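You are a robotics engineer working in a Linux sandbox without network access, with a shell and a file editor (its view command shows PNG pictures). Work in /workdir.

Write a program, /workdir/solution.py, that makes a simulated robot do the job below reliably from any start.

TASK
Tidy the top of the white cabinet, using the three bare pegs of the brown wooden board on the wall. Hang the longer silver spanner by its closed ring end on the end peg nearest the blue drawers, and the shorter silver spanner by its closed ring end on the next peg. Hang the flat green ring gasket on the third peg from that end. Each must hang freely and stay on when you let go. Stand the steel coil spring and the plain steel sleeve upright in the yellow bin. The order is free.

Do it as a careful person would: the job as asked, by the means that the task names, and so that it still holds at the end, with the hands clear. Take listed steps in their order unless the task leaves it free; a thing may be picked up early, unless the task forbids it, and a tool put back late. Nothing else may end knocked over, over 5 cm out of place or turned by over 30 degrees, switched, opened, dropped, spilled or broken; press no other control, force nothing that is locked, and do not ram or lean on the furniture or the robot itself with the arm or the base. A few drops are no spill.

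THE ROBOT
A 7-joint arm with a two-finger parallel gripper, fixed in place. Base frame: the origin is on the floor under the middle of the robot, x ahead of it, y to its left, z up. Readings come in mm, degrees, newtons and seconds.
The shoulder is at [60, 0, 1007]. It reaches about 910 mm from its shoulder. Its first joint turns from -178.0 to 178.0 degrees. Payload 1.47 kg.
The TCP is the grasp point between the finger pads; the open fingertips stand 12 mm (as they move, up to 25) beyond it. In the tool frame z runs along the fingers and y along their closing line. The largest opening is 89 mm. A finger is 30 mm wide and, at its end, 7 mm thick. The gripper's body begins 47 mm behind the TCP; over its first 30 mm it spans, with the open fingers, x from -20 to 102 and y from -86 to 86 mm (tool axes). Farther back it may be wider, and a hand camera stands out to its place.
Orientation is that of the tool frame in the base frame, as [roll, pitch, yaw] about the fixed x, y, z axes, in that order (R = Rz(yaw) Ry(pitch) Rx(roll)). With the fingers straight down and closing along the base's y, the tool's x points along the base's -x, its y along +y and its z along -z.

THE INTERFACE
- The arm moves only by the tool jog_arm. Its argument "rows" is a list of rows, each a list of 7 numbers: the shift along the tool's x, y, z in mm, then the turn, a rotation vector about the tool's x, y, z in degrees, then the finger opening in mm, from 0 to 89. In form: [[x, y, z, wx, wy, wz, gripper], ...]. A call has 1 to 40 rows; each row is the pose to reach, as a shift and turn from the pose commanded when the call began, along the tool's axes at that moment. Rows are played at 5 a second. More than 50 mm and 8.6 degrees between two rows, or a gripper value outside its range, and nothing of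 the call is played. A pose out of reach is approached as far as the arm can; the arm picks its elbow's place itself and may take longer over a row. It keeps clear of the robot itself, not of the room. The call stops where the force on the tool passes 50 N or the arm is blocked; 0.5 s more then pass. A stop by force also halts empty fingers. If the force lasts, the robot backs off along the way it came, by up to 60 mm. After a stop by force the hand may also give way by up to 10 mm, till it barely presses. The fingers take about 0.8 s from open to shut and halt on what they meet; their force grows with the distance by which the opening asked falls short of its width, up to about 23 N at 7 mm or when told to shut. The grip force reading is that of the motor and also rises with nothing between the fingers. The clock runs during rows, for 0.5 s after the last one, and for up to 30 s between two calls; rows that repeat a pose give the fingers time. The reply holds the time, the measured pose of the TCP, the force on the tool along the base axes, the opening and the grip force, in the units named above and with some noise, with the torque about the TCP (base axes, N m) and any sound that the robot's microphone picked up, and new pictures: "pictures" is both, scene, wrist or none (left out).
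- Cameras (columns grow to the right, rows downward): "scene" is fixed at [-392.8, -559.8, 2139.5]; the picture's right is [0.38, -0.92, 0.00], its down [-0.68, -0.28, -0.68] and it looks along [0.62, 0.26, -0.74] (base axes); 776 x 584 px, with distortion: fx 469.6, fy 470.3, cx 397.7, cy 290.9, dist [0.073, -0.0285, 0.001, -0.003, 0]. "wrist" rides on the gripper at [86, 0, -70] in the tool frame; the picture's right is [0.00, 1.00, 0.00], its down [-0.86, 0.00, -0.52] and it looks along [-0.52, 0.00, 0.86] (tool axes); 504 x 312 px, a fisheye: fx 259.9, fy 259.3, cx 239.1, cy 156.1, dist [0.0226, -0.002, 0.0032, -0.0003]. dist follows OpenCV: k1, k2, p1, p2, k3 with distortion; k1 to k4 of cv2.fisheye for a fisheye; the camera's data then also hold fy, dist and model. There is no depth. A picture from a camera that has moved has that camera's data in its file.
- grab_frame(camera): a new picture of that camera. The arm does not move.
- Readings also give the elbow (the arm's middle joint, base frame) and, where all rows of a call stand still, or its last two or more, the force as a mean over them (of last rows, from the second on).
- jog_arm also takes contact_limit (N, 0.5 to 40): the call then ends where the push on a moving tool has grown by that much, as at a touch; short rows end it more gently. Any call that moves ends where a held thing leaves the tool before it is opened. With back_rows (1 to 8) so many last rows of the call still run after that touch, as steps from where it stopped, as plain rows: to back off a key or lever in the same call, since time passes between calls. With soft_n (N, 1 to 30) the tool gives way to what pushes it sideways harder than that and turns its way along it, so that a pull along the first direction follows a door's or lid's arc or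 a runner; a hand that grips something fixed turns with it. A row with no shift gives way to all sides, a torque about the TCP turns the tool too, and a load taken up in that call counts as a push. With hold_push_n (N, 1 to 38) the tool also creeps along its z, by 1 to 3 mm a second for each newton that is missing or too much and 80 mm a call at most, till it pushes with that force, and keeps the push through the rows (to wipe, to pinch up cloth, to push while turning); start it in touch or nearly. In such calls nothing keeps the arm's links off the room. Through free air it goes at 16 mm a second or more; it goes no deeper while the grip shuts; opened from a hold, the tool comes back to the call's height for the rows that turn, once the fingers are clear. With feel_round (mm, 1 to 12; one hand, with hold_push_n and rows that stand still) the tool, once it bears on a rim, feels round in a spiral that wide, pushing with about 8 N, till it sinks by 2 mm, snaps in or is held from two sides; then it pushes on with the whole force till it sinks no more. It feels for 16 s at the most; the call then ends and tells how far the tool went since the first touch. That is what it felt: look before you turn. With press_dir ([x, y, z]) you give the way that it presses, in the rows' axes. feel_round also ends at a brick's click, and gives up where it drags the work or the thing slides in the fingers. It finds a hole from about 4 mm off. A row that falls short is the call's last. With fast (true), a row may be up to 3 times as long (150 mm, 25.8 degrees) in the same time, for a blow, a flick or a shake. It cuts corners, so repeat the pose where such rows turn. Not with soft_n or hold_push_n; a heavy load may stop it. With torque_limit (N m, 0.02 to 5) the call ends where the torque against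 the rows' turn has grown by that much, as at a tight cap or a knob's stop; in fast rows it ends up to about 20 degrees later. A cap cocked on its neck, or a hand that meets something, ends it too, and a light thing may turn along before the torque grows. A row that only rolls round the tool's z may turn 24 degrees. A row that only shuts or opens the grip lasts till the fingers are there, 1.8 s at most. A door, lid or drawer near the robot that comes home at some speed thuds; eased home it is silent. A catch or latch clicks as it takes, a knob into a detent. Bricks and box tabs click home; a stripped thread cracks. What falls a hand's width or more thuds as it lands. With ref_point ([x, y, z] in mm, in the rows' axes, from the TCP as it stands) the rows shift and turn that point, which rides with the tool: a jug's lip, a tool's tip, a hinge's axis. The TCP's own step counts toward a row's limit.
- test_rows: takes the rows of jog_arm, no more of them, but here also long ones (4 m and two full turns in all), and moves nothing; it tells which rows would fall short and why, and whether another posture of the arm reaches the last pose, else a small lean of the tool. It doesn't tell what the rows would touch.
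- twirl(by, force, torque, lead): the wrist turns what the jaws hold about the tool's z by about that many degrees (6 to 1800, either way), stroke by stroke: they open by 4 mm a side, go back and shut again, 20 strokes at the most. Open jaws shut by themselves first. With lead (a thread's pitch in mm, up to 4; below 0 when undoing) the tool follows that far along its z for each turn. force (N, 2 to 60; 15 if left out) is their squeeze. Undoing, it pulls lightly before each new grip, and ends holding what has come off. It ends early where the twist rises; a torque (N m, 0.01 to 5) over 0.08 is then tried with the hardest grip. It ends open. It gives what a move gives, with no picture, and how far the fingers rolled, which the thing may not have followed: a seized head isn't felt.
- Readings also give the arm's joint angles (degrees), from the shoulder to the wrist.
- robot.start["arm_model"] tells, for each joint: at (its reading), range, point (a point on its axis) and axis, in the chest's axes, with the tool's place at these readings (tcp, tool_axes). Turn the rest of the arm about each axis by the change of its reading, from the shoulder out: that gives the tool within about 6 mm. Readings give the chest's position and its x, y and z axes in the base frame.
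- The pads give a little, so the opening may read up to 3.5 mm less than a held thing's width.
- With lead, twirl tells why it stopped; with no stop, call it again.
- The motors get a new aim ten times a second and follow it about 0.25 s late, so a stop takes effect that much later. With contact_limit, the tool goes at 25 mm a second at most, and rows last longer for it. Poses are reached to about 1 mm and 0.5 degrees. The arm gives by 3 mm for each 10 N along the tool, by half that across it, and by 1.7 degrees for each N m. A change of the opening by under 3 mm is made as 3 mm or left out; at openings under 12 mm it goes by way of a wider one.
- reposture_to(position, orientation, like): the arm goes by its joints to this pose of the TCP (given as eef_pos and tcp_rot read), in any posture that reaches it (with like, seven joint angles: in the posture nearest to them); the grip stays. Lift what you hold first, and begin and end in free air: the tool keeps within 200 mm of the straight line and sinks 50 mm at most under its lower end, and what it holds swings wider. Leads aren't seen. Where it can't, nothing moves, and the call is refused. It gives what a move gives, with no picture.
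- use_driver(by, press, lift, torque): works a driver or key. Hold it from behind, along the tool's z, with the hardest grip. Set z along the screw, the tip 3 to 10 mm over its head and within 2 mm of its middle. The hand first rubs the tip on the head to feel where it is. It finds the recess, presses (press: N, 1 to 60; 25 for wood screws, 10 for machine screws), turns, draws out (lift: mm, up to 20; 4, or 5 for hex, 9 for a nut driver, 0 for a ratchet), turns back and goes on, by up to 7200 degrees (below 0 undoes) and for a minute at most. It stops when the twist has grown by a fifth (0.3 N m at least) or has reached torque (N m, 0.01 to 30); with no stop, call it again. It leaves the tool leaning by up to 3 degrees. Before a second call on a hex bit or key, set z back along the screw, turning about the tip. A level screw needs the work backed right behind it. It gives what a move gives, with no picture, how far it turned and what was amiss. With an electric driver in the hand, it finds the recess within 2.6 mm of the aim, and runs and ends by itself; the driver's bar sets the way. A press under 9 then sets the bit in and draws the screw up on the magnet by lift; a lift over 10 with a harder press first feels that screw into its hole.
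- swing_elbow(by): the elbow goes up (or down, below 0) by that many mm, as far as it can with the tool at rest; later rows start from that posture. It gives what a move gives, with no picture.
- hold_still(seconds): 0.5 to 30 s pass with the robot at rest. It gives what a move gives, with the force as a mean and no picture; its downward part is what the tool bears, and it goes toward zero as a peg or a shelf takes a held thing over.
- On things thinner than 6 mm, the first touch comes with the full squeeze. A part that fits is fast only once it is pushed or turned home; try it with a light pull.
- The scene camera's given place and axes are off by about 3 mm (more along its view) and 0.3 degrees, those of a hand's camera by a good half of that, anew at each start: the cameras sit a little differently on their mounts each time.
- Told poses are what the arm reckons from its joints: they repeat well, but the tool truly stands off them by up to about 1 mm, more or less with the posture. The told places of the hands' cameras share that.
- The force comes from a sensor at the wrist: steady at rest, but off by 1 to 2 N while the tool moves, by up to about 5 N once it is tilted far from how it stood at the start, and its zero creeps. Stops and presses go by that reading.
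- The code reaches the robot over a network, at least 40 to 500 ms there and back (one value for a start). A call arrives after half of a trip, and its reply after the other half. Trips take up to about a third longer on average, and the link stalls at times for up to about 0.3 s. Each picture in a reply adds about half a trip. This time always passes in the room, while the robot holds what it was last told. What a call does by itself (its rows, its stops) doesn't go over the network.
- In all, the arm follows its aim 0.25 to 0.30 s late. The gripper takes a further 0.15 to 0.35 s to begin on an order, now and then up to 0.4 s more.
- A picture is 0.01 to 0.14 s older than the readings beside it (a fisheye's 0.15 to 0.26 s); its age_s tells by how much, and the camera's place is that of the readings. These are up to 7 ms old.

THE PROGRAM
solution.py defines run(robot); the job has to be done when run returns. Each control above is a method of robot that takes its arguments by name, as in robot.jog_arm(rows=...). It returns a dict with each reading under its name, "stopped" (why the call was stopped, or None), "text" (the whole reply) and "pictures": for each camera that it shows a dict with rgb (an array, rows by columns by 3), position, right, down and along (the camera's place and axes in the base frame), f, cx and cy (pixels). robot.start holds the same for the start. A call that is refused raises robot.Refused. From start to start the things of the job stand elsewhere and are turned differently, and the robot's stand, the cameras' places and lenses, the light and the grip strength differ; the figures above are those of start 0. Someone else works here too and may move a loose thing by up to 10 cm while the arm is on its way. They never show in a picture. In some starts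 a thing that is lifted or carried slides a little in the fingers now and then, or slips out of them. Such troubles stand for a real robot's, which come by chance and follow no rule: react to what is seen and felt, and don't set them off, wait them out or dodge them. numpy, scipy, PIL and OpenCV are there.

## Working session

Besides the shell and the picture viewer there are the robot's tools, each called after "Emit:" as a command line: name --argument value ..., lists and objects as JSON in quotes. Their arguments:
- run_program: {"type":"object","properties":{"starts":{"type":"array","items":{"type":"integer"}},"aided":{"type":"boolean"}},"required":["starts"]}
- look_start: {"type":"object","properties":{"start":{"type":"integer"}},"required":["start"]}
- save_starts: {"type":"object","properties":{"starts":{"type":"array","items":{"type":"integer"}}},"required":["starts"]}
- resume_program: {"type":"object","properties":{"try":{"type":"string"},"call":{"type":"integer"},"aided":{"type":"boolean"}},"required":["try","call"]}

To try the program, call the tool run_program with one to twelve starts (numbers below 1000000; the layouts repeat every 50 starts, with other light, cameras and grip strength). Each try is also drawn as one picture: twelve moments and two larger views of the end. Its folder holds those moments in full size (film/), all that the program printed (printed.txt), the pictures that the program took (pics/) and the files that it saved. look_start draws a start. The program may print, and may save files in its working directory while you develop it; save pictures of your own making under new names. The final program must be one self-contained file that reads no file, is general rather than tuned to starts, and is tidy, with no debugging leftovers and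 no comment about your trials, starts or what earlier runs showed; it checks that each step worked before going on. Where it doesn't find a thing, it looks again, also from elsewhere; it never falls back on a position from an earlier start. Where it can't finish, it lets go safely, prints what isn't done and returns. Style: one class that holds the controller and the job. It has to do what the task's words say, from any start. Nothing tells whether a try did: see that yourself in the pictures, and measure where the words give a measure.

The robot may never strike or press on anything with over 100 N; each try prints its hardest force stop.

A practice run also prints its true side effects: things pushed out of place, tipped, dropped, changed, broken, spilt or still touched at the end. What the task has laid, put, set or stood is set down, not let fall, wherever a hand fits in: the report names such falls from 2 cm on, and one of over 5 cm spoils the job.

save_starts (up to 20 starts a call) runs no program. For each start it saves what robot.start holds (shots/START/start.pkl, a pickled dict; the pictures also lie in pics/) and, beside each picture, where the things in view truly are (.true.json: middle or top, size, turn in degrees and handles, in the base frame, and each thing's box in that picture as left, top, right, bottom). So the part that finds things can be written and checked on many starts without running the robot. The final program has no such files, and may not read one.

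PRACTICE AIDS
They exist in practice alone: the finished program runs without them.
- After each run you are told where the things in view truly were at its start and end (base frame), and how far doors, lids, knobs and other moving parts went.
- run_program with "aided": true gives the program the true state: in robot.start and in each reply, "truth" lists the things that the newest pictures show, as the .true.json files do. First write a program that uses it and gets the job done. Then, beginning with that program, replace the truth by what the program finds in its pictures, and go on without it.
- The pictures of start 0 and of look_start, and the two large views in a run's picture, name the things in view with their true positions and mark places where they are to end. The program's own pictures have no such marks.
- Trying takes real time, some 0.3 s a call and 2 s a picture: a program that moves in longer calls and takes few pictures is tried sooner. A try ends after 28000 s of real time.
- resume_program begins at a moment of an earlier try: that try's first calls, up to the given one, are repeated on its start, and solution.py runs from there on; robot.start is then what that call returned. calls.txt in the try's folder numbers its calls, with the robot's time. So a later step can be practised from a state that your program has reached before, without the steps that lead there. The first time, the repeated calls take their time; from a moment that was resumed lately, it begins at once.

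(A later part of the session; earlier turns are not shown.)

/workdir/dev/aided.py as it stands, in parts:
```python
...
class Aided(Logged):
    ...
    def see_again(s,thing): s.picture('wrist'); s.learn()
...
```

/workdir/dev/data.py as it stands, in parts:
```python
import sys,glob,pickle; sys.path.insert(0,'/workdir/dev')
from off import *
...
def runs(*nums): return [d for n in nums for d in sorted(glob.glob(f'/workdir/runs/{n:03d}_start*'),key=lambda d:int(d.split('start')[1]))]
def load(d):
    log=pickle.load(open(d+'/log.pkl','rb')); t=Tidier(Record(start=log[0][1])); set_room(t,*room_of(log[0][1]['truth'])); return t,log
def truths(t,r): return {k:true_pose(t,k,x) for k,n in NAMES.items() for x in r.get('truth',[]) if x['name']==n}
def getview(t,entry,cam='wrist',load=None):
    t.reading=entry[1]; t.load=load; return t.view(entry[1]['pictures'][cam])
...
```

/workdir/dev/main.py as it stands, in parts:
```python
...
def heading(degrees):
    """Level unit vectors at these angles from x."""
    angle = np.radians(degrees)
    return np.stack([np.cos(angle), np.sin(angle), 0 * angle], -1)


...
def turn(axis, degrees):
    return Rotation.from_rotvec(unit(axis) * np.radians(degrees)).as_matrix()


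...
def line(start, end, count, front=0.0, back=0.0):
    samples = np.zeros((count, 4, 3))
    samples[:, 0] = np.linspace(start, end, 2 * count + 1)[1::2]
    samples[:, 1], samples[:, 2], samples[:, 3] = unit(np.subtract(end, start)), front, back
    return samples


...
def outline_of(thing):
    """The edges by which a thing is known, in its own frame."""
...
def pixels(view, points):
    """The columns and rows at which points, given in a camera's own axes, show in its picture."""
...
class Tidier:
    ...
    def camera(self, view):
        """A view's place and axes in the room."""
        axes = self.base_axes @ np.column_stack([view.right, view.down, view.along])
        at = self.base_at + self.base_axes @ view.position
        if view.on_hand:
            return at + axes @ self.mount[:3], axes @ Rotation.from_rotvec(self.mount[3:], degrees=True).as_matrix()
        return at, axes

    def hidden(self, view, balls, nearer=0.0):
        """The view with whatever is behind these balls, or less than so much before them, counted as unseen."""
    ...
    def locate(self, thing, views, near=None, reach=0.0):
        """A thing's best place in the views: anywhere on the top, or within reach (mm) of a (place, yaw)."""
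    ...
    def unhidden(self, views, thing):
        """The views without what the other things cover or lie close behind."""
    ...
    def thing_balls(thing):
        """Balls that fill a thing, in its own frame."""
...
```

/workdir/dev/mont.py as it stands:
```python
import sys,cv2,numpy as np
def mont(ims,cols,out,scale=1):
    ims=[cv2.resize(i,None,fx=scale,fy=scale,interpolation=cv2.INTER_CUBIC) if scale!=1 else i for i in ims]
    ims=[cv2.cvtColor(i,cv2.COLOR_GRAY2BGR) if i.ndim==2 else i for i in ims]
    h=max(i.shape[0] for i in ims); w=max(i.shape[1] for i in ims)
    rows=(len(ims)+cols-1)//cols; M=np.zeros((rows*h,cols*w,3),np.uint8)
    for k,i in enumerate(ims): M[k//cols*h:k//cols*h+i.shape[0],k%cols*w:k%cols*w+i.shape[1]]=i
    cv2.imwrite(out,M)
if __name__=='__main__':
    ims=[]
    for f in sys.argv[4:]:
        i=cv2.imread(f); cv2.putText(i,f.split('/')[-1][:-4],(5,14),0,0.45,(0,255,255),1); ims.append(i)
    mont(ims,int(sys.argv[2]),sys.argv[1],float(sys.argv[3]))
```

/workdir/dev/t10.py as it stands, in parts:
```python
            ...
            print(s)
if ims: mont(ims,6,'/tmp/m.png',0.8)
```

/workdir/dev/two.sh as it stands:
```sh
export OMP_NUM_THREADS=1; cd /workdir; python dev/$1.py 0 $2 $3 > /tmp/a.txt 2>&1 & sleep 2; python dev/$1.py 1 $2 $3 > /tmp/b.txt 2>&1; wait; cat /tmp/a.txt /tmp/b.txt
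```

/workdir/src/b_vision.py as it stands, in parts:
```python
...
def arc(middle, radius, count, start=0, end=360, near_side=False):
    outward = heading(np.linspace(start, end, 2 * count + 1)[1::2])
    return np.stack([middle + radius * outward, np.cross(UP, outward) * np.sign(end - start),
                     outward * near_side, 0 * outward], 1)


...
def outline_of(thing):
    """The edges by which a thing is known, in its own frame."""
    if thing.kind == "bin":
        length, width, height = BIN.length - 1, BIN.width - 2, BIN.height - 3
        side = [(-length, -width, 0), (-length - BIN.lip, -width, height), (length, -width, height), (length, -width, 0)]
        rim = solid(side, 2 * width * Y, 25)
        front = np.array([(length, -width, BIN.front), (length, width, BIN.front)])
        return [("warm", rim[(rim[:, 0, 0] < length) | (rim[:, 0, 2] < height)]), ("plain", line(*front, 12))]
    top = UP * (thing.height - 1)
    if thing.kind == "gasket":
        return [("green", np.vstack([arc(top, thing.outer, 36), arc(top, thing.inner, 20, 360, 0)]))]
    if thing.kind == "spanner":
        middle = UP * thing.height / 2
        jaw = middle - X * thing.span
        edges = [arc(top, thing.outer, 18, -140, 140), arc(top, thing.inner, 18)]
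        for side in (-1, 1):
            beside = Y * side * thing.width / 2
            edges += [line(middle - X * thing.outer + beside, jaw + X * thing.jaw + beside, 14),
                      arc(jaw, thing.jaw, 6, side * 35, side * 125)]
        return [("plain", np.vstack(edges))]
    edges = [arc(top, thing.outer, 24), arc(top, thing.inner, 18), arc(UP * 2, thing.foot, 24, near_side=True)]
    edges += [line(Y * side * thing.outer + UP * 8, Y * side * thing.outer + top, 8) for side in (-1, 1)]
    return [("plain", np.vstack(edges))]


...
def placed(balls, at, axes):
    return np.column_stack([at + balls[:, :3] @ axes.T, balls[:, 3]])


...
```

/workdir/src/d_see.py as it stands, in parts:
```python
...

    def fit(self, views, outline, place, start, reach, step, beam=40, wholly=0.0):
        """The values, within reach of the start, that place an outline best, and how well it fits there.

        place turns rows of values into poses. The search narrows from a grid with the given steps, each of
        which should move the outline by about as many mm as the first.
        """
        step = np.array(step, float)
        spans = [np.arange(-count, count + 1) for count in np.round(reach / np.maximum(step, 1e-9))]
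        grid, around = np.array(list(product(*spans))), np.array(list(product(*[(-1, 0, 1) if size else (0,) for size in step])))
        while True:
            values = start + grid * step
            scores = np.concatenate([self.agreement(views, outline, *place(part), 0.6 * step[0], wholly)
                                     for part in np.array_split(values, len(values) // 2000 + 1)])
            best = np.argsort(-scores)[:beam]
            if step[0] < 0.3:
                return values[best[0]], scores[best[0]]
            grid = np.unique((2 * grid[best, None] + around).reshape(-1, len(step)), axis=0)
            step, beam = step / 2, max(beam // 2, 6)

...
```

```bash
cd /workdir && grep -E "locate|fit|SAY|PLAN|TRUTH|REFUSED" runs/015_start1/calls.log | sed 's/^ *//; s/locate //' | cut -c1-130
```

```text
fit find_room>fit_stand 0.34 [-559.6 -624.4   44.5]
fit find_room>fit_stand 0.47 [-572.7 -633.5   45. ]
survey>search bin 5 0.63 [   15.1 -1187.3   900. ] 64 err [-1.   2.9  0. ] -0.3
survey>search gasket 5 0.59 [-136.  -883.2  900. ] 0 err [-1.1  0.2  0. ]
survey>search long 5 0.55 [ 265.5 -637.9  900. ] -9 err [-0.6  1.   0. ] 0.0
survey>search short 5 0.64 [-105.6 -780.8  900. ] -171 err [-0.4  0.4  0. ] 0.1
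survey>search sleeve 5 0.51 [ 297.2 -721.   900. ] 0 err [-1.3  0.4  0. ]
survey>search spring 5 0.39 [-127.8 -986.2  900. ] 0 err [-1.3  0.4  0. ]
PLAN longer spanner tilt 20 cost 6 merit 27 park
take>see_again long 1 0.57 [ 266.2 -637.5  900. ] -9 err [0.  1.4 0. ] 0.4
take>go_in>see_again long 1 0.53 [ 261.5 -637.7  900. ] -9 err [-4.7  1.2  0. ] 0.2
take>go_in>see_again long 1 0.64 [ 270.2 -639.8  900. ] -9 err [ 4.1 -0.9  0. ] 0.1
SAY Setback: the longer spanner is not seen where it was.
survey>search bin 5 0.63 [   14.9 -1187.8   900. ] 64 err [-1.1  2.4  0. ] -0.0
survey>search gasket 5 0.62 [-135.8 -883.   900. ] 0 err [-0.7  0.4  0. ]
survey>search long 5 0.56 [ 265.6 -638.1  900. ] -9 err [-0.4  0.8  0. ] -0.1
survey>search short 5 0.64 [-105.9 -780.5  900. ] 189 err [-0.6  0.7  0. ] 0.1
survey>search sleeve 5 0.51 [ 297.5 -720.8  900. ] 0 err [-0.9  0.7  0. ]
survey>search spring 5 0.39 [-128.2 -985.5  900. ] 0 err [-1.7  1.1  0. ]
PLAN longer spanner tilt 20 cost 6 merit 27 park
take>see_again long 1 0.56 [ 264.2 -638.1  900. ] -9 err [-1.9  0.8  0. ] -0.1
take>go_in>see_again long 1 0.54 [ 261.7 -638.7  900. ] -9 err [-4.3  0.2  0. ] -0.1
take>go_in>see_again long 1 0.63 [ 269.3 -639.2  900. ] -9 err [ 3.3 -0.3  0. ] 0.2
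SAY Setback: the longer spanner is not seen where it was.
survey>search bin 5 0.62 [   15.4 -1187.5   900. ] 64 err [-0.8  2.6  0. ] -0.5
survey>search gasket 5 0.62 [-135.5 -883.   900. ] 0 err [-0.6  0.3  0. ]
survey>search long 5 0.53 [ 265.5 -638.2  900. ] -9 err [-0.6  0.4  0. ] -0.1
survey>search short 5 0.61 [-105.4 -780.5  900. ] -171 err [-0.3  0.6  0. ] 0.0
survey>search sleeve 5 0.51 [ 297.2 -721.   900. ] 0 err [-1.2  0.2  0. ]
survey>search spring 5 0.42 [-128.5 -986.2  900. ] 0 err [-2.1  0.3  0. ]
PLAN longer spanner tilt 20 cost 6 merit 27 park
take>see_again long 1 0.59 [ 264.7 -637.6  900. ] -9 err [-1.4  1.   0. ] 0.4
take>go_in>see_again long 1 0.57 [ 262.4 -638.   900. ] -9 err [-3.7  0.6  0. ] 0.1
take>go_in>see_again long 1 0.62 [ 259.7 -638.2  900. ] -9 err [-6.4  0.4  0. ] 0.0
TRUTH moved long [519.0, -498.0, 903.0] [432.0, -414.0, 903.0] tilt 0
park>see_again long 1 0.61 [ 144.4 -641.1  900. ] -9 err [-0.7 -0.2  0. ] -0.3
PLAN longer spanner tilt 0 cost 0 merit 36 
take>see_again long 1 0.55 [ 141.1 -641.1  900. ] -9 err [-4.1 -0.2  0. ] -0.3
take>go_in>see_again long 1 0.56 [ 137.  -639.9  900. ] -9 err [-8.2  0.9  0. ] -0.2
take>go_in>see_again long 1 0.56 [ 144.9 -641.   900. ] -9 err [-0.3 -0.2  0. ] -0.1
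SAY Setback: the longer spanner is not seen where it was.
survey>search bin 5 0.62 [   16.2 -1187.6   900. ] 64 err [-0.1  2.4  0. ] -0.0
survey>search gasket 5 0.59 [-135.8 -882.8  900. ] 0 err [-1.   0.5  0. ]
survey>search long 5 0.58 [ 144.5 -639.8  900. ] -9 err [-0.8  1.   0. ] -0.2
survey>search short 5 0.62 [-105.8 -779.9  900. ] -171 err [-0.8  1.2  0. ] -0.2
survey>search sleeve 5 0.51 [ 298.2 -720.5  900. ] 0 err [-0.4  0.7  0. ]
survey>search spring 5 0.39 [-127.5 -986.2  900. ] 0 err [-1.2  0.3  0. ]
PLAN longer spanner tilt 0 cost 0 merit 36 
take>see_again long 1 0.53 [ 141.9 -640.8  900. ] -9 err [-3.4  0.1  0. ] -0.3
take>go_in>see_again long 1 0.55 [ 139.2 -640.2  900. ] -9 err [-6.1  0.7  0. ] -0.3
take>go_in>see_again long 1 0.55 [ 144.9 -640.6  900. ] -9 err [-0.4  0.3  0. ] -0.3
fit take>see_load 0.51 [-1.3 -0.1  1.9  0.1]
fit hang>aim_at_peg>see_load 0.50 [-1.1 -0.8  1.4  0.1]
fit hang>aim_at_peg>see_load 0.53 [-1.3  0.2  1.2  0.1]
fit hang>aim_at_peg>see_tip 0.45 [   0.2  -85.1 1415.6]
fit hang>confirm>seen_done 0.57 [-37.9  -0.1  -2.2  -0.4]
PLAN shorter spanner tilt 0 cost 0 merit 39 
take>see_again short 1 0.65 [-104.6 -780.8  900. ] -171 err [0.5 0.3 0. ] 0.2
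take>go_in>see_again short 1 0.60 [-104.  -780.6  900. ] -171 err [1.  0.5 0. ] 0.2
take>go_in>see_again short 1 0.58 [-104.5 -780.7  900. ] -171 err [0.6 0.4 0. ] -0.0
fit take>see_load 0.57 [ 1.1  0.8  0.6 -1.1]
fit hang>aim_at_peg>see_load 0.49 [0.6 0.2 0.2 0.2]
fit hang>aim_at_peg>see_load 0.51 [0.9 0.5 0.2 0.1]
fit hang>aim_at_peg>see_tip 0.38 [-130.   -85.1 1415.8]
fit hang>confirm>seen_done 0.59 [-38.5   0.   -0.2   0. ]
PLAN ring gasket tilt 0 cost 0 merit 40 
take>see_again gasket 1 0.65 [-135.4 -883.3  900. ] 0 err [-0.6 -0.   0. ]
take>go_in>see_again gasket 1 0.64 [-135.6 -883.3  900. ] 0 err [-0.8 -0.   0. ]
take>go_in>see_again gasket 1 0.64 [-135.6 -883.5  900. ] 0 err [-0.8 -0.2  0. ]
fit take>see_load 0.57 [-1.1 -0.1  1.4  0. ]
fit hang>aim_at_peg>see_load 0.53 [-0.2 -1.   1.1  0.5]
fit hang>aim_at_peg>see_load 0.53 [-0.2 -0.8  1.4  0.6]
fit hang>aim_at_peg>see_tip 0.36 [-259.8  -85.1 1415.6]
fit hang>confirm>seen_done 0.60 [-38.3  -0.8   0.   -0.6]
PLAN coil spring tilt 40 cost 5 merit 24 
take>see_again spring 1 0.37 [-126.8 -986.1  900. ] 0 err [-0.5  0.5  0. ]
TRUTH moved spring [68.0, -566.0, 925.0] [9.0, -609.0, 925.0] tilt 0
take>go_in>see_again spring 1 0.14 [ -121.9 -1002.8   900. ] 0 err [15.7 55.9  0. ]
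SAY Setback: the coil spring is not seen where it was.
survey>search bin 5 0.63 [   15.5 -1187.6   900. ] 64 err [-0.3  2.4  0. ] -0.3
survey>search sleeve 5 0.50 [ 297.  -721.2  900. ] 0 err [-1.3 -0.1  0. ]
survey>search spring 5 0.41 [ -138.8 -1056.2   900. ] 0 err [-0.8  2.3  0. ]
PLAN coil spring tilt 40 cost 5 merit 26 
take>see_again spring 1 0.39 [ -138.4 -1057.8   900. ] 0 err [-0.4  0.8  0. ]
take>go_in>see_again spring 1 0.38 [ -137.8 -1057.8   900. ] 0 err [0.1 0.8 0. ]
take>go_in>see_again spring 1 0.33 [ -137.1 -1058.5   900. ] 0 err [0.9 0.  0. ]
stand_in_bin>set_down>see_again bin 1 0.47 [   16.8 -1194.1   900. ] 64 err [ 0.9 -4.1  0. ] 0.2
stand_in_bin>set_down>go_in>see_again bin 1 0.46 [   15.3 -1195.9   900. ] 64 err [-0.6 -5.9  0. ] -0.1
stand_in_bin>confirm>seen_done spring 1 0.55 [   51.5 -1172.    904. ] -30 err [-1.5  1.1  0. ]
PLAN sleeve tilt 50 cost 13 merit 24 
take>see_again sleeve 1 0.45 [ 297.6 -721.1  900. ] 0 err [-0.7  0.1  0. ]
take>go_in>see_again sleeve 1 0.46 [ 297.6 -721.8  900. ] 0 err [-0.7 -0.6  0. ]
take>go_in>see_again sleeve 1 0.52 [ 297.6 -721.2  900. ] 0 err [-0.7 -0.1  0. ]
stand_in_bin>set_down>see_again bin 1 0.51 [   13.8 -1191.4   900. ] 64 err [-2.1 -1.4  0. ] -0.4
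stand_in_bin>set_down>go_in>see_again bin 1 0.52 [   16.5 -1193.9   900. ] 64 err [ 0.7 -3.9  0. ] 0.5
stand_in_bin>confirm>seen_done sleeve 1 0.55 [    2.5 -1214.2   904. ] -19 err [-1.  -0.1  0. ]
fit confirm>seen_done 0.00 [-81.8  -8.9 -39.8  -7.9]
fit confirm>seen_done 0.00 [-81.8  -8.9 -39.8  -7.9]
fit confirm>seen_done 0.00 [-81.8  -8.9 -39.8  -7.9]
confirm>seen_done sleeve 1 0.56 [    2.6 -1214.3   904. ] -19 err [-0.9 -0.3  0. ]
confirm>seen_done spring 1 0.36 [   51.1 -1173.5   904. ] -30 err [-1.9 -0.4  0. ]
fit confirm>seen_done 0.37 [-40.4  -0.4  -1.8  -0.4]
fit confirm>seen_done 0.53 [-38.5   0.2  -2.5  -0.2]
fit confirm>seen_done 0.60 [-36.2   0.3   1.2  -0.6]
SAY All is done.
```

View /workdir/runs/015_start1/film.png

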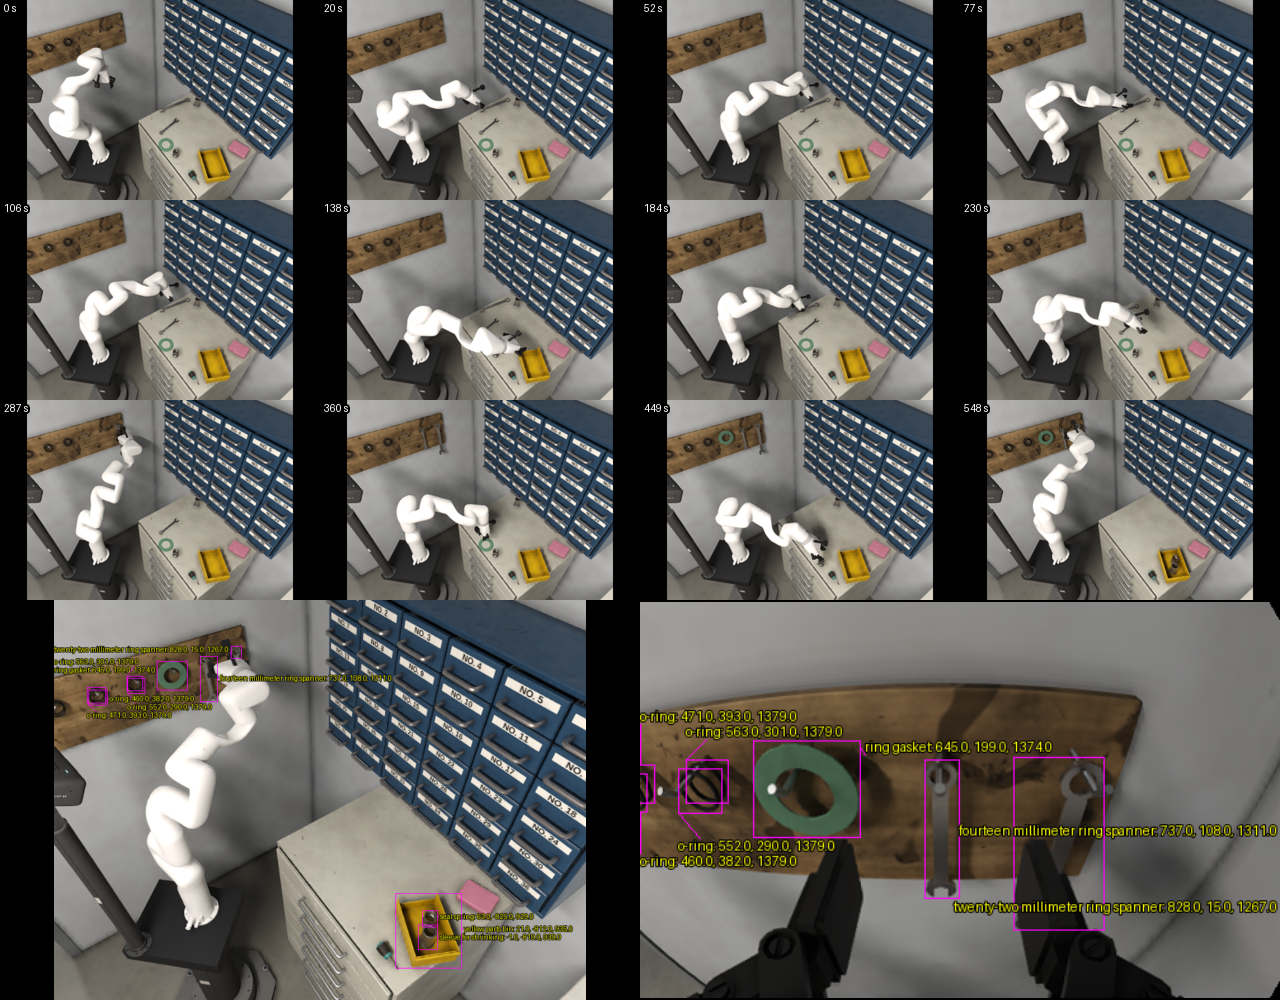

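```bash
cd /workdir && cat >> dev/data.py <<'EOF'
def restore(t,st):
    t.base_at,t.base_axes,t.mount,t.clutter=st['base_at'],st['base_axes'],st['mount'],st['clutter']; by={x.name:x for x in t.things+[t.bin]}
    for k,(a,y) in st['things'].items(): by[k].at,by[k].yaw=a,y
    return by
def pics(log,cam='wrist'): return [(i,e) for i,e in enumerate(log) if i and cam in e[1].get('pictures',{})]
def rectified(t,v,at,axes,xr,yr,z,s=5):
    xs=np.arange(*xr,1/s); ys=np.arange(*yr,1/s); P=np.stack(np.meshgrid(xs,ys,[z]),-1)[:,:,0]@axes.T+at; eye,cam=t.camera(v)
    u,w=pixels(v,(P-eye)@cam); return cv2.remap(v.rgb[...,::-1].copy(),u.astype(np.float32),w.astype(np.float32),cv2.INTER_CUBIC)
EOF
cat > dev/t12.py <<'EOF'
import sys; sys.path.insert(0,'/workdir/dev')
from data import *
ims=[]
for d in runs(15):
    t,log=load(d); n={'long':0,'short':0}
    for i,e in pics(log):
        restore(t,e[2]); T=truths(t,e[1]); v=None
        for k in ('long','short'):
            th=getattr(t,k)
            if k not in T or T[k][0][2]>TOP+2 or n[k]>2: continue
            v=v or getview(t,e); ax=turn(UP,T[k][1]); j=T[k][0]-ax[:,0]*th.span; eye,cam=t.camera(v); u,w=pixels(v,(j-eye)@cam)
            if np.linalg.norm(eye-j)<330 and 40<u<460 and 30<w<280 and v.depth[int(w),int(u)]>1e4:
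                im=rectified(t,v,j,ax,(-40,50),(-35,35),th.height/2); n[k]+=1
                for look,sm in outline_of(th):
                    for p in sm[:,0]: cv2.circle(im,(int((p[0]+th.span+40)*5),int((p[1]+35)*5)),2,(0,0,255),-1)
                for x in range(-40,50,10): cv2.line(im,((x+40)*5,0),((x+40)*5,8+8*(x==0)),(0,255,255))
                for y in range(-30,35,10): cv2.line(im,(0,(y+35)*5),(8+8*(y==0),(y+35)*5),(0,255,255))
                cv2.putText(im,f'{k} {i} eye {((eye-j)@ax).round()}',(20,340),0,.5,(0,255,255)); ims.append(im)
mont(ims,3,'/tmp/m.png',1)
EOF
python dev/t12.py
```

```text
(no output)
```

View /tmp/m.png

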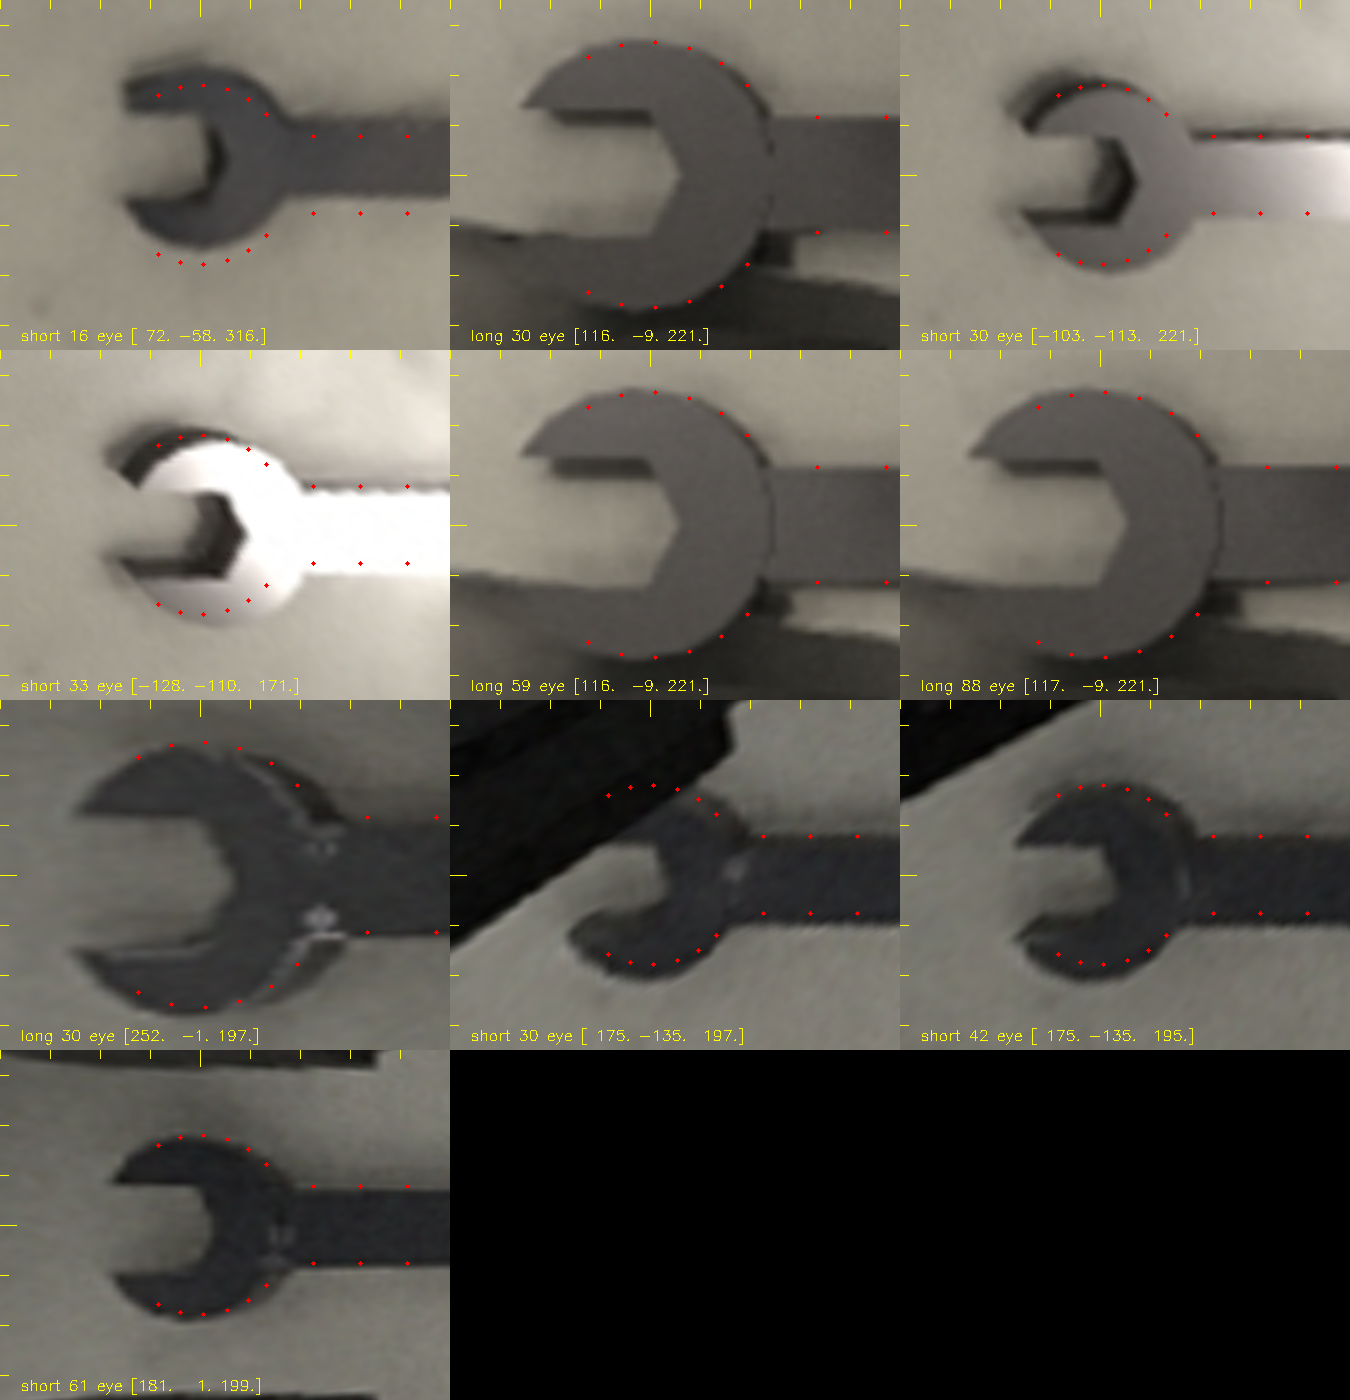

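```bash
cd /workdir && python - <<'EOF'
p='src/b_vision.py'; s=open(p).read()
old=s[s.index("        middle = UP * thing.height / 2\n"):s.index("        return [(\"plain\", np.vstack(edges))]\n    edges = [arc(top, thing.outer, 24)")]
new='''        jaw, edges = top - X * thing.span, [arc(top, thing.outer, 18, -140, 140), arc(top, thing.inner, 18)]
        for side in (-1, 1):
            beside, mouth = Y * side * thing.width / 2 + UP * thing.height / 2, jaw + Y * side * (thing.inner - 0.3)
            edges += [line(beside - X * thing.outer, beside - X * (thing.span - thing.jaw), 14),
                      arc(jaw, thing.jaw, 8, side * 35, side * 150), line(mouth - X * 0.85 * thing.jaw, mouth, 3),
                      line(mouth + X, jaw + X * 0.56 * thing.inner, 2)]
'''
s=s.replace(old,new); open(p,'w').write(s)
EOF
cat > dev/t13.py <<'EOF'
import sys; sys.path.insert(0,'/workdir/dev')
from data import *
for d in runs(15)[int(sys.argv[1])::2]:
    t,log=load(d); s=''; V=[]; TT={}
    for i,e in pics(log):
        tag=e[0]; by=restore(t,e[2]); T=truths(t,e[1]); TT.update(T)
        if tag.startswith('survey'): V.append(getview(t,e)); continue
        if V:
            for k in ('long','short'):
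                th=getattr(t,k)
                if th.at is None or th.at[2]>1000: continue
                U=t.unhidden(V,th); f=t.locate(th,U); B=placed(t.thing_balls(th),TT[k][0],turn(UP,TT[k][1])); B[:,3]+=8
                g=t.locate(th,[t.hidden(v,B,200) for v in U]); s+=f'\nsurvey {k} {f.score:.2f} {((f.at-TT[k][0])@turn(UP,TT[k][1]))[:2].round(1).tolist()} ({g.score:.2f})'
            V=[]
        if 'see_again' in tag and not e[2]['load']:
            k=min(('long','short','gasket','sleeve','spring'),key=lambda k: 1e9 if getattr(t,k).at is None else np.linalg.norm((getattr(t,k).at-getattr(getattr(t,k),'span',0)/2*heading(getattr(t,k).yaw)-t.base_at-t.base_axes@e[1]['eef_pos'])[:2])); th=getattr(t,k)
            if th.kind!='spanner': continue
            th.at,th.yaw=T[k]; v=t.unhidden([getview(t,e)],th); f=t.locate(th,v,14); s+=f' | {k[0]} {f.score:.2f} {((f.at-T[k][0])@turn(UP,T[k][1]))[:2].round(1).tolist()}'
    print(s)
EOF
bash dev/two.sh t13; python dev/t10.py | grep -v "sleeve\|spring\|gasket"
```

```text
survey long 0.55 [-0.4, 0.6] (0.25)
survey short 0.61 [0.6, -0.6] (0.31) | l 0.55 [-1.1, 0.2] | l 0.54 [-2.1, 0.2] | l 0.61 [18.1, -0.4]
survey long 0.55 [-0.2, 1.5] (0.23)
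survey short 0.61 [0.3, -0.8] (0.32) | l 0.56 [-0.7, 2.0] | l 0.54 [-2.2, -0.4] | l 0.61 [3.3, 0.2]
survey long 0.53 [-0.4, 0.4] (0.24)
survey short 0.59 [0.3, -0.5] (0.34) | l 0.57 [-0.0, 1.0] | l 0.56 [-1.5, 0.4] | l 0.60 [-8.6, -0.4] | l 0.62 [-0.8, -0.3] | l 0.54 [-1.7, -0.9] | l 0.56 [-1.5, -0.4] | l 0.55 [-0.2, -0.2]
survey long 0.58 [-0.7, 0.9] (0.26)
survey short 0.59 [0.7, -1.2] (0.32) | l 0.55 [-0.2, 0.1] | l 0.57 [-2.5, -0.0] | l 0.54 [-0.1, 0.3] | s 0.66 [-0.3, -0.6] | s 0.61 [-1.0, -0.5] | s 0.58 [-0.8, -0.3]

survey long 0.59 [-1.2, -0.6] (0.23)
survey short 0.64 [-0.8, 0.3] (0.28) | l 0.56 [1.2, 0.2] | l 0.53 [0.5, -0.3] | l 0.57 [0.1, 0.0] | s 0.67 [0.4, 0.4] | s 0.60 [-0.0, 0.2] | s 0.53 [-0.4, 0.2]Traceback (most recent call last):
  File "/workdir/dev/t10.py", line 15, in <module>
    v=getview(t,e); t.load=L; f=t.fit_load(v); at,fr=t.pose; s+=f' | {f.score:.2f} {f.values}'
                                ^^^^^^^^^^
AttributeError: 'Tidier' object has no attribute 'fit_load'. Did you mean: 'fit_stand'?
```

```bash
cd /workdir && python - <<'EOF'
p='src/d_see.py'; s=open(p).read()
s=s.replace("beam=40, wholly=0.0):","beam=40, wholly=0.0, pull=0.0):")
s=s.replace('''        which should move the outline by about as many mm as the first.
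''','''        which should move the outline by about as many mm as the first. Each mm from the start costs the pull.
''')
s=s.replace("            best = np.argsort(-scores)[:beam]\n","            scores -= pull * step[0] * np.linalg.norm(grid, axis=1)\n            best = np.argsort(-scores)[:beam]\n")
s=s.replace("max(reach / 5, 3), 40, wholly)","max(reach / 5, 3), 40, wholly, 0.003)")
open(p,'w').write(s)
EOF
bash dev/two.sh t13 | grep "|"; grep -E "locate|fit|SAY|PLAN|TRUTH|REFUSED" runs/015_start2/calls.log | sed 's/^ *//; s/locate //' | cut -c1-110 | tail -42
```

```text
survey short 0.61 [0.6, -0.6] (0.31) | l 0.55 [0.2, 0.4] | l 0.53 [-2.1, 0.2] | l 0.60 [1.0, -0.6]
survey short 0.61 [0.3, -0.8] (0.32) | l 0.55 [-0.7, 2.0] | l 0.54 [-2.2, -0.4] | l 0.60 [3.3, 0.2]
survey short 0.59 [0.3, -0.5] (0.34) | l 0.57 [-0.0, 1.0] | l 0.56 [-1.5, 0.4] | l 0.58 [3.7, -0.4] | l 0.61 [-0.8, -0.3] | l 0.54 [-1.7, -0.9] | l 0.55 [-1.5, -0.4] | l 0.55 [-0.2, -0.2]
survey short 0.59 [0.7, -1.2] (0.32) | l 0.55 [-0.2, 0.1] | l 0.57 [-2.5, -0.0] | l 0.54 [-0.1, 0.3] | s 0.65 [-0.3, -0.6] | s 0.61 [-1.0, -0.5] | s 0.57 [-0.8, -0.3]
survey short 0.64 [-0.8, 0.3] (0.28) | l 0.56 [1.2, 0.2] | l 0.53 [0.5, -0.3] | l 0.57 [0.1, 0.0] | s 0.67 [0.4, 0.4] | s 0.60 [-0.0, 0.2] | s 0.53 [-0.4, 0.2]
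fit take>see_load 0.58 [ 1.7  1.4  1.4 -0.5]
fit hang>aim_at_peg>see_load 0.52 [ 1.7  1.4  0.8 -0.2]
fit hang>aim_at_peg>see_load 0.51 [ 1.5  0.8  0.8 -0.4]
fit hang>aim_at_peg>see_tip 0.42 [-258.5  -85.1 1415.3]
fit hang>confirm>seen_done 0.47 [-42.2  -2.5   4.8  -0.6]
PLAN sleeve tilt 29 cost 4 merit 35 
take>see_again sleeve 1 0.58 [ 116.1 -858.   900. ] 0 err [-0.3 -1.   0. ]
TRUTH moved sleeve [332.0, -506.0, 935.0] [367.0, -420.0, 935.0] tilt 0
take>go_in>see_again sleeve 1 0.13 [ 111.4 -875.1  900. ] 0 err [  31.  -103.6    0. ]
SAY Setback: the sleeve is not seen where it was.
survey>search bin 5 0.55 [ 114.1 -987.9  900. ] 3 err [-0.2 -1.2  0. ] 0.4
survey>search sleeve 5 0.51 [  80.5 -772.2  900. ] 0 err [ 0.4 -1.   0. ]
survey>search spring 5 0.41 [ 291.5 -843.5  900. ] 0 err [ 1.5 -0.6  0. ]
PLAN sleeve tilt 29 cost 4 merit 36 
take>see_again sleeve 1 0.52 [  80.1 -773.   900. ] 0 err [ 0.  -1.7  0. ]
take>go_in>see_again sleeve 1 0.44 [  79.4 -772.6  900. ] 0 err [-0.7 -1.3  0. ]
take>go_in>see_again sleeve 1 0.41 [  79.4 -772.6  900. ] 0 err [-0.7 -1.3  0. ]
stand_in_bin>set_down>see_again bin 1 0.52 [ 112.9 -990.7  900. ] 3 err [-1.4 -3.9  0. ] 0.2
stand_in_bin>set_down>go_in>see_again bin 1 0.42 [ 114.9 -988.7  900. ] 3 err [ 0.6 -1.9  0. ] 0.3
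stand_in_bin>confirm>seen_done sleeve 1 0.52 [ 173.7 -985.9  904. ] -11 err [ 0.5 -0.9  0. ]
PLAN coil spring tilt 40 cost 5 merit 26 park
take>see_again spring 1 0.46 [ 290.6 -844.1  900. ] 0 err [ 0.5 -1.1  0. ]
take>go_in>see_again spring 1 0.37 [ 290.6 -843.7  900. ] 0 err [ 0.5 -0.8  0. ]
take>go_in>see_again spring 1 0.31 [ 291.5 -844.4  900. ] 0 err [ 1.5 -1.5  0. ]
TRUTH moved spring [465.0, -619.0, 925.0] [331.0, -483.0, 925.0] tilt 0
park>see_again spring 1 0.41 [  99.  -842.1  900. ] -16 err [-0.2 -0.7  0. ]
PLAN coil spring tilt 12 cost 4 merit 36 
take>see_again spring 1 0.41 [ 100.1 -842.6  900. ] -16 err [ 1.  -1.3  0. ]
take>go_in>see_again spring 1 0.40 [ 102.7 -841.9  900. ] -16 err [ 3.6 -0.6  0. ]
take>go_in>see_again spring 1 0.43 [ 102.9 -843.   900. ] -16 err [ 3.8 -1.7  0. ]
stand_in_bin>set_down>see_again bin 1 0.39 [ 113.1 -986.4  900. ] 4 err [-1.2  0.3  0. ] 0.7
stand_in_bin>set_down>go_in>see_again bin 1 0.37 [ 111.4 -988.2  900. ] 3 err [-2.9 -1.4  0. ] 0.2
stand_in_bin>confirm>seen_done spring 1 0.50 [  79.7 -988.9  904. ] -30 err [-0.2 -1.3  0. ]
fit confirm>seen_done 0.00 [-81.8  -8.9 -39.8  -7.9]
fit confirm>seen_done 0.00 [-81.8  -8.9 -39.8  -7.9]
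fit confirm>seen_done 0.00 [-81.8  -8.9 -39.8  -7.9]
confirm>seen_done sleeve 1 0.41 [ 173.7 -986.   904. ] -11 err [ 0.5 -1.1  0. ]
confirm>seen_done spring 1 0.50 [  80.1 -988.6  904. ] -30 err [ 0.2 -0.9  0. ]
fit confirm>seen_done 0.39 [-39.4   0.    1.2  -0.4]
fit confirm>seen_done 0.50 [-38.9  -0.1   4.   -0.6]
fit confirm>seen_done 0.57 [-42.1  -5.    1.8   0.1]
SAY All is done.
```

```bash
cd /workdir && python - <<'EOF'
p='src/d_see.py'; s=open(p).read()
s=s.replace("scores -= pull * step[0] * np.linalg.norm(grid, axis=1)","scores -= pull * np.minimum(step[0] * np.linalg.norm(grid, axis=1) / 15, 1)")
s=s.replace("Each mm from the start costs the pull.","Straying from the start costs up to the pull.")
s=s.replace("40, wholly, 0.003)","40, wholly, 0.05)")
s=s.replace("def see_again(self, thing, within=6.0):","def see_again(self, thing, within=8.0):")
s=s.replace("self.unhidden([self.look()], thing), within + 8)","self.unhidden([self.look()], thing), 100 if thing is self.bin else within + 7)")
open(p,'w').write(s)
p='src/c_motion.py'; s=open(p).read()
s=s.replace('kind="bin", clear=0.45','kind="bin", clear=0.40'); open(p,'w').write(s)
EOF
python -c "
import sys; sys.path.insert(0,'dev'); import traced"
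```

```text
(no output)
```

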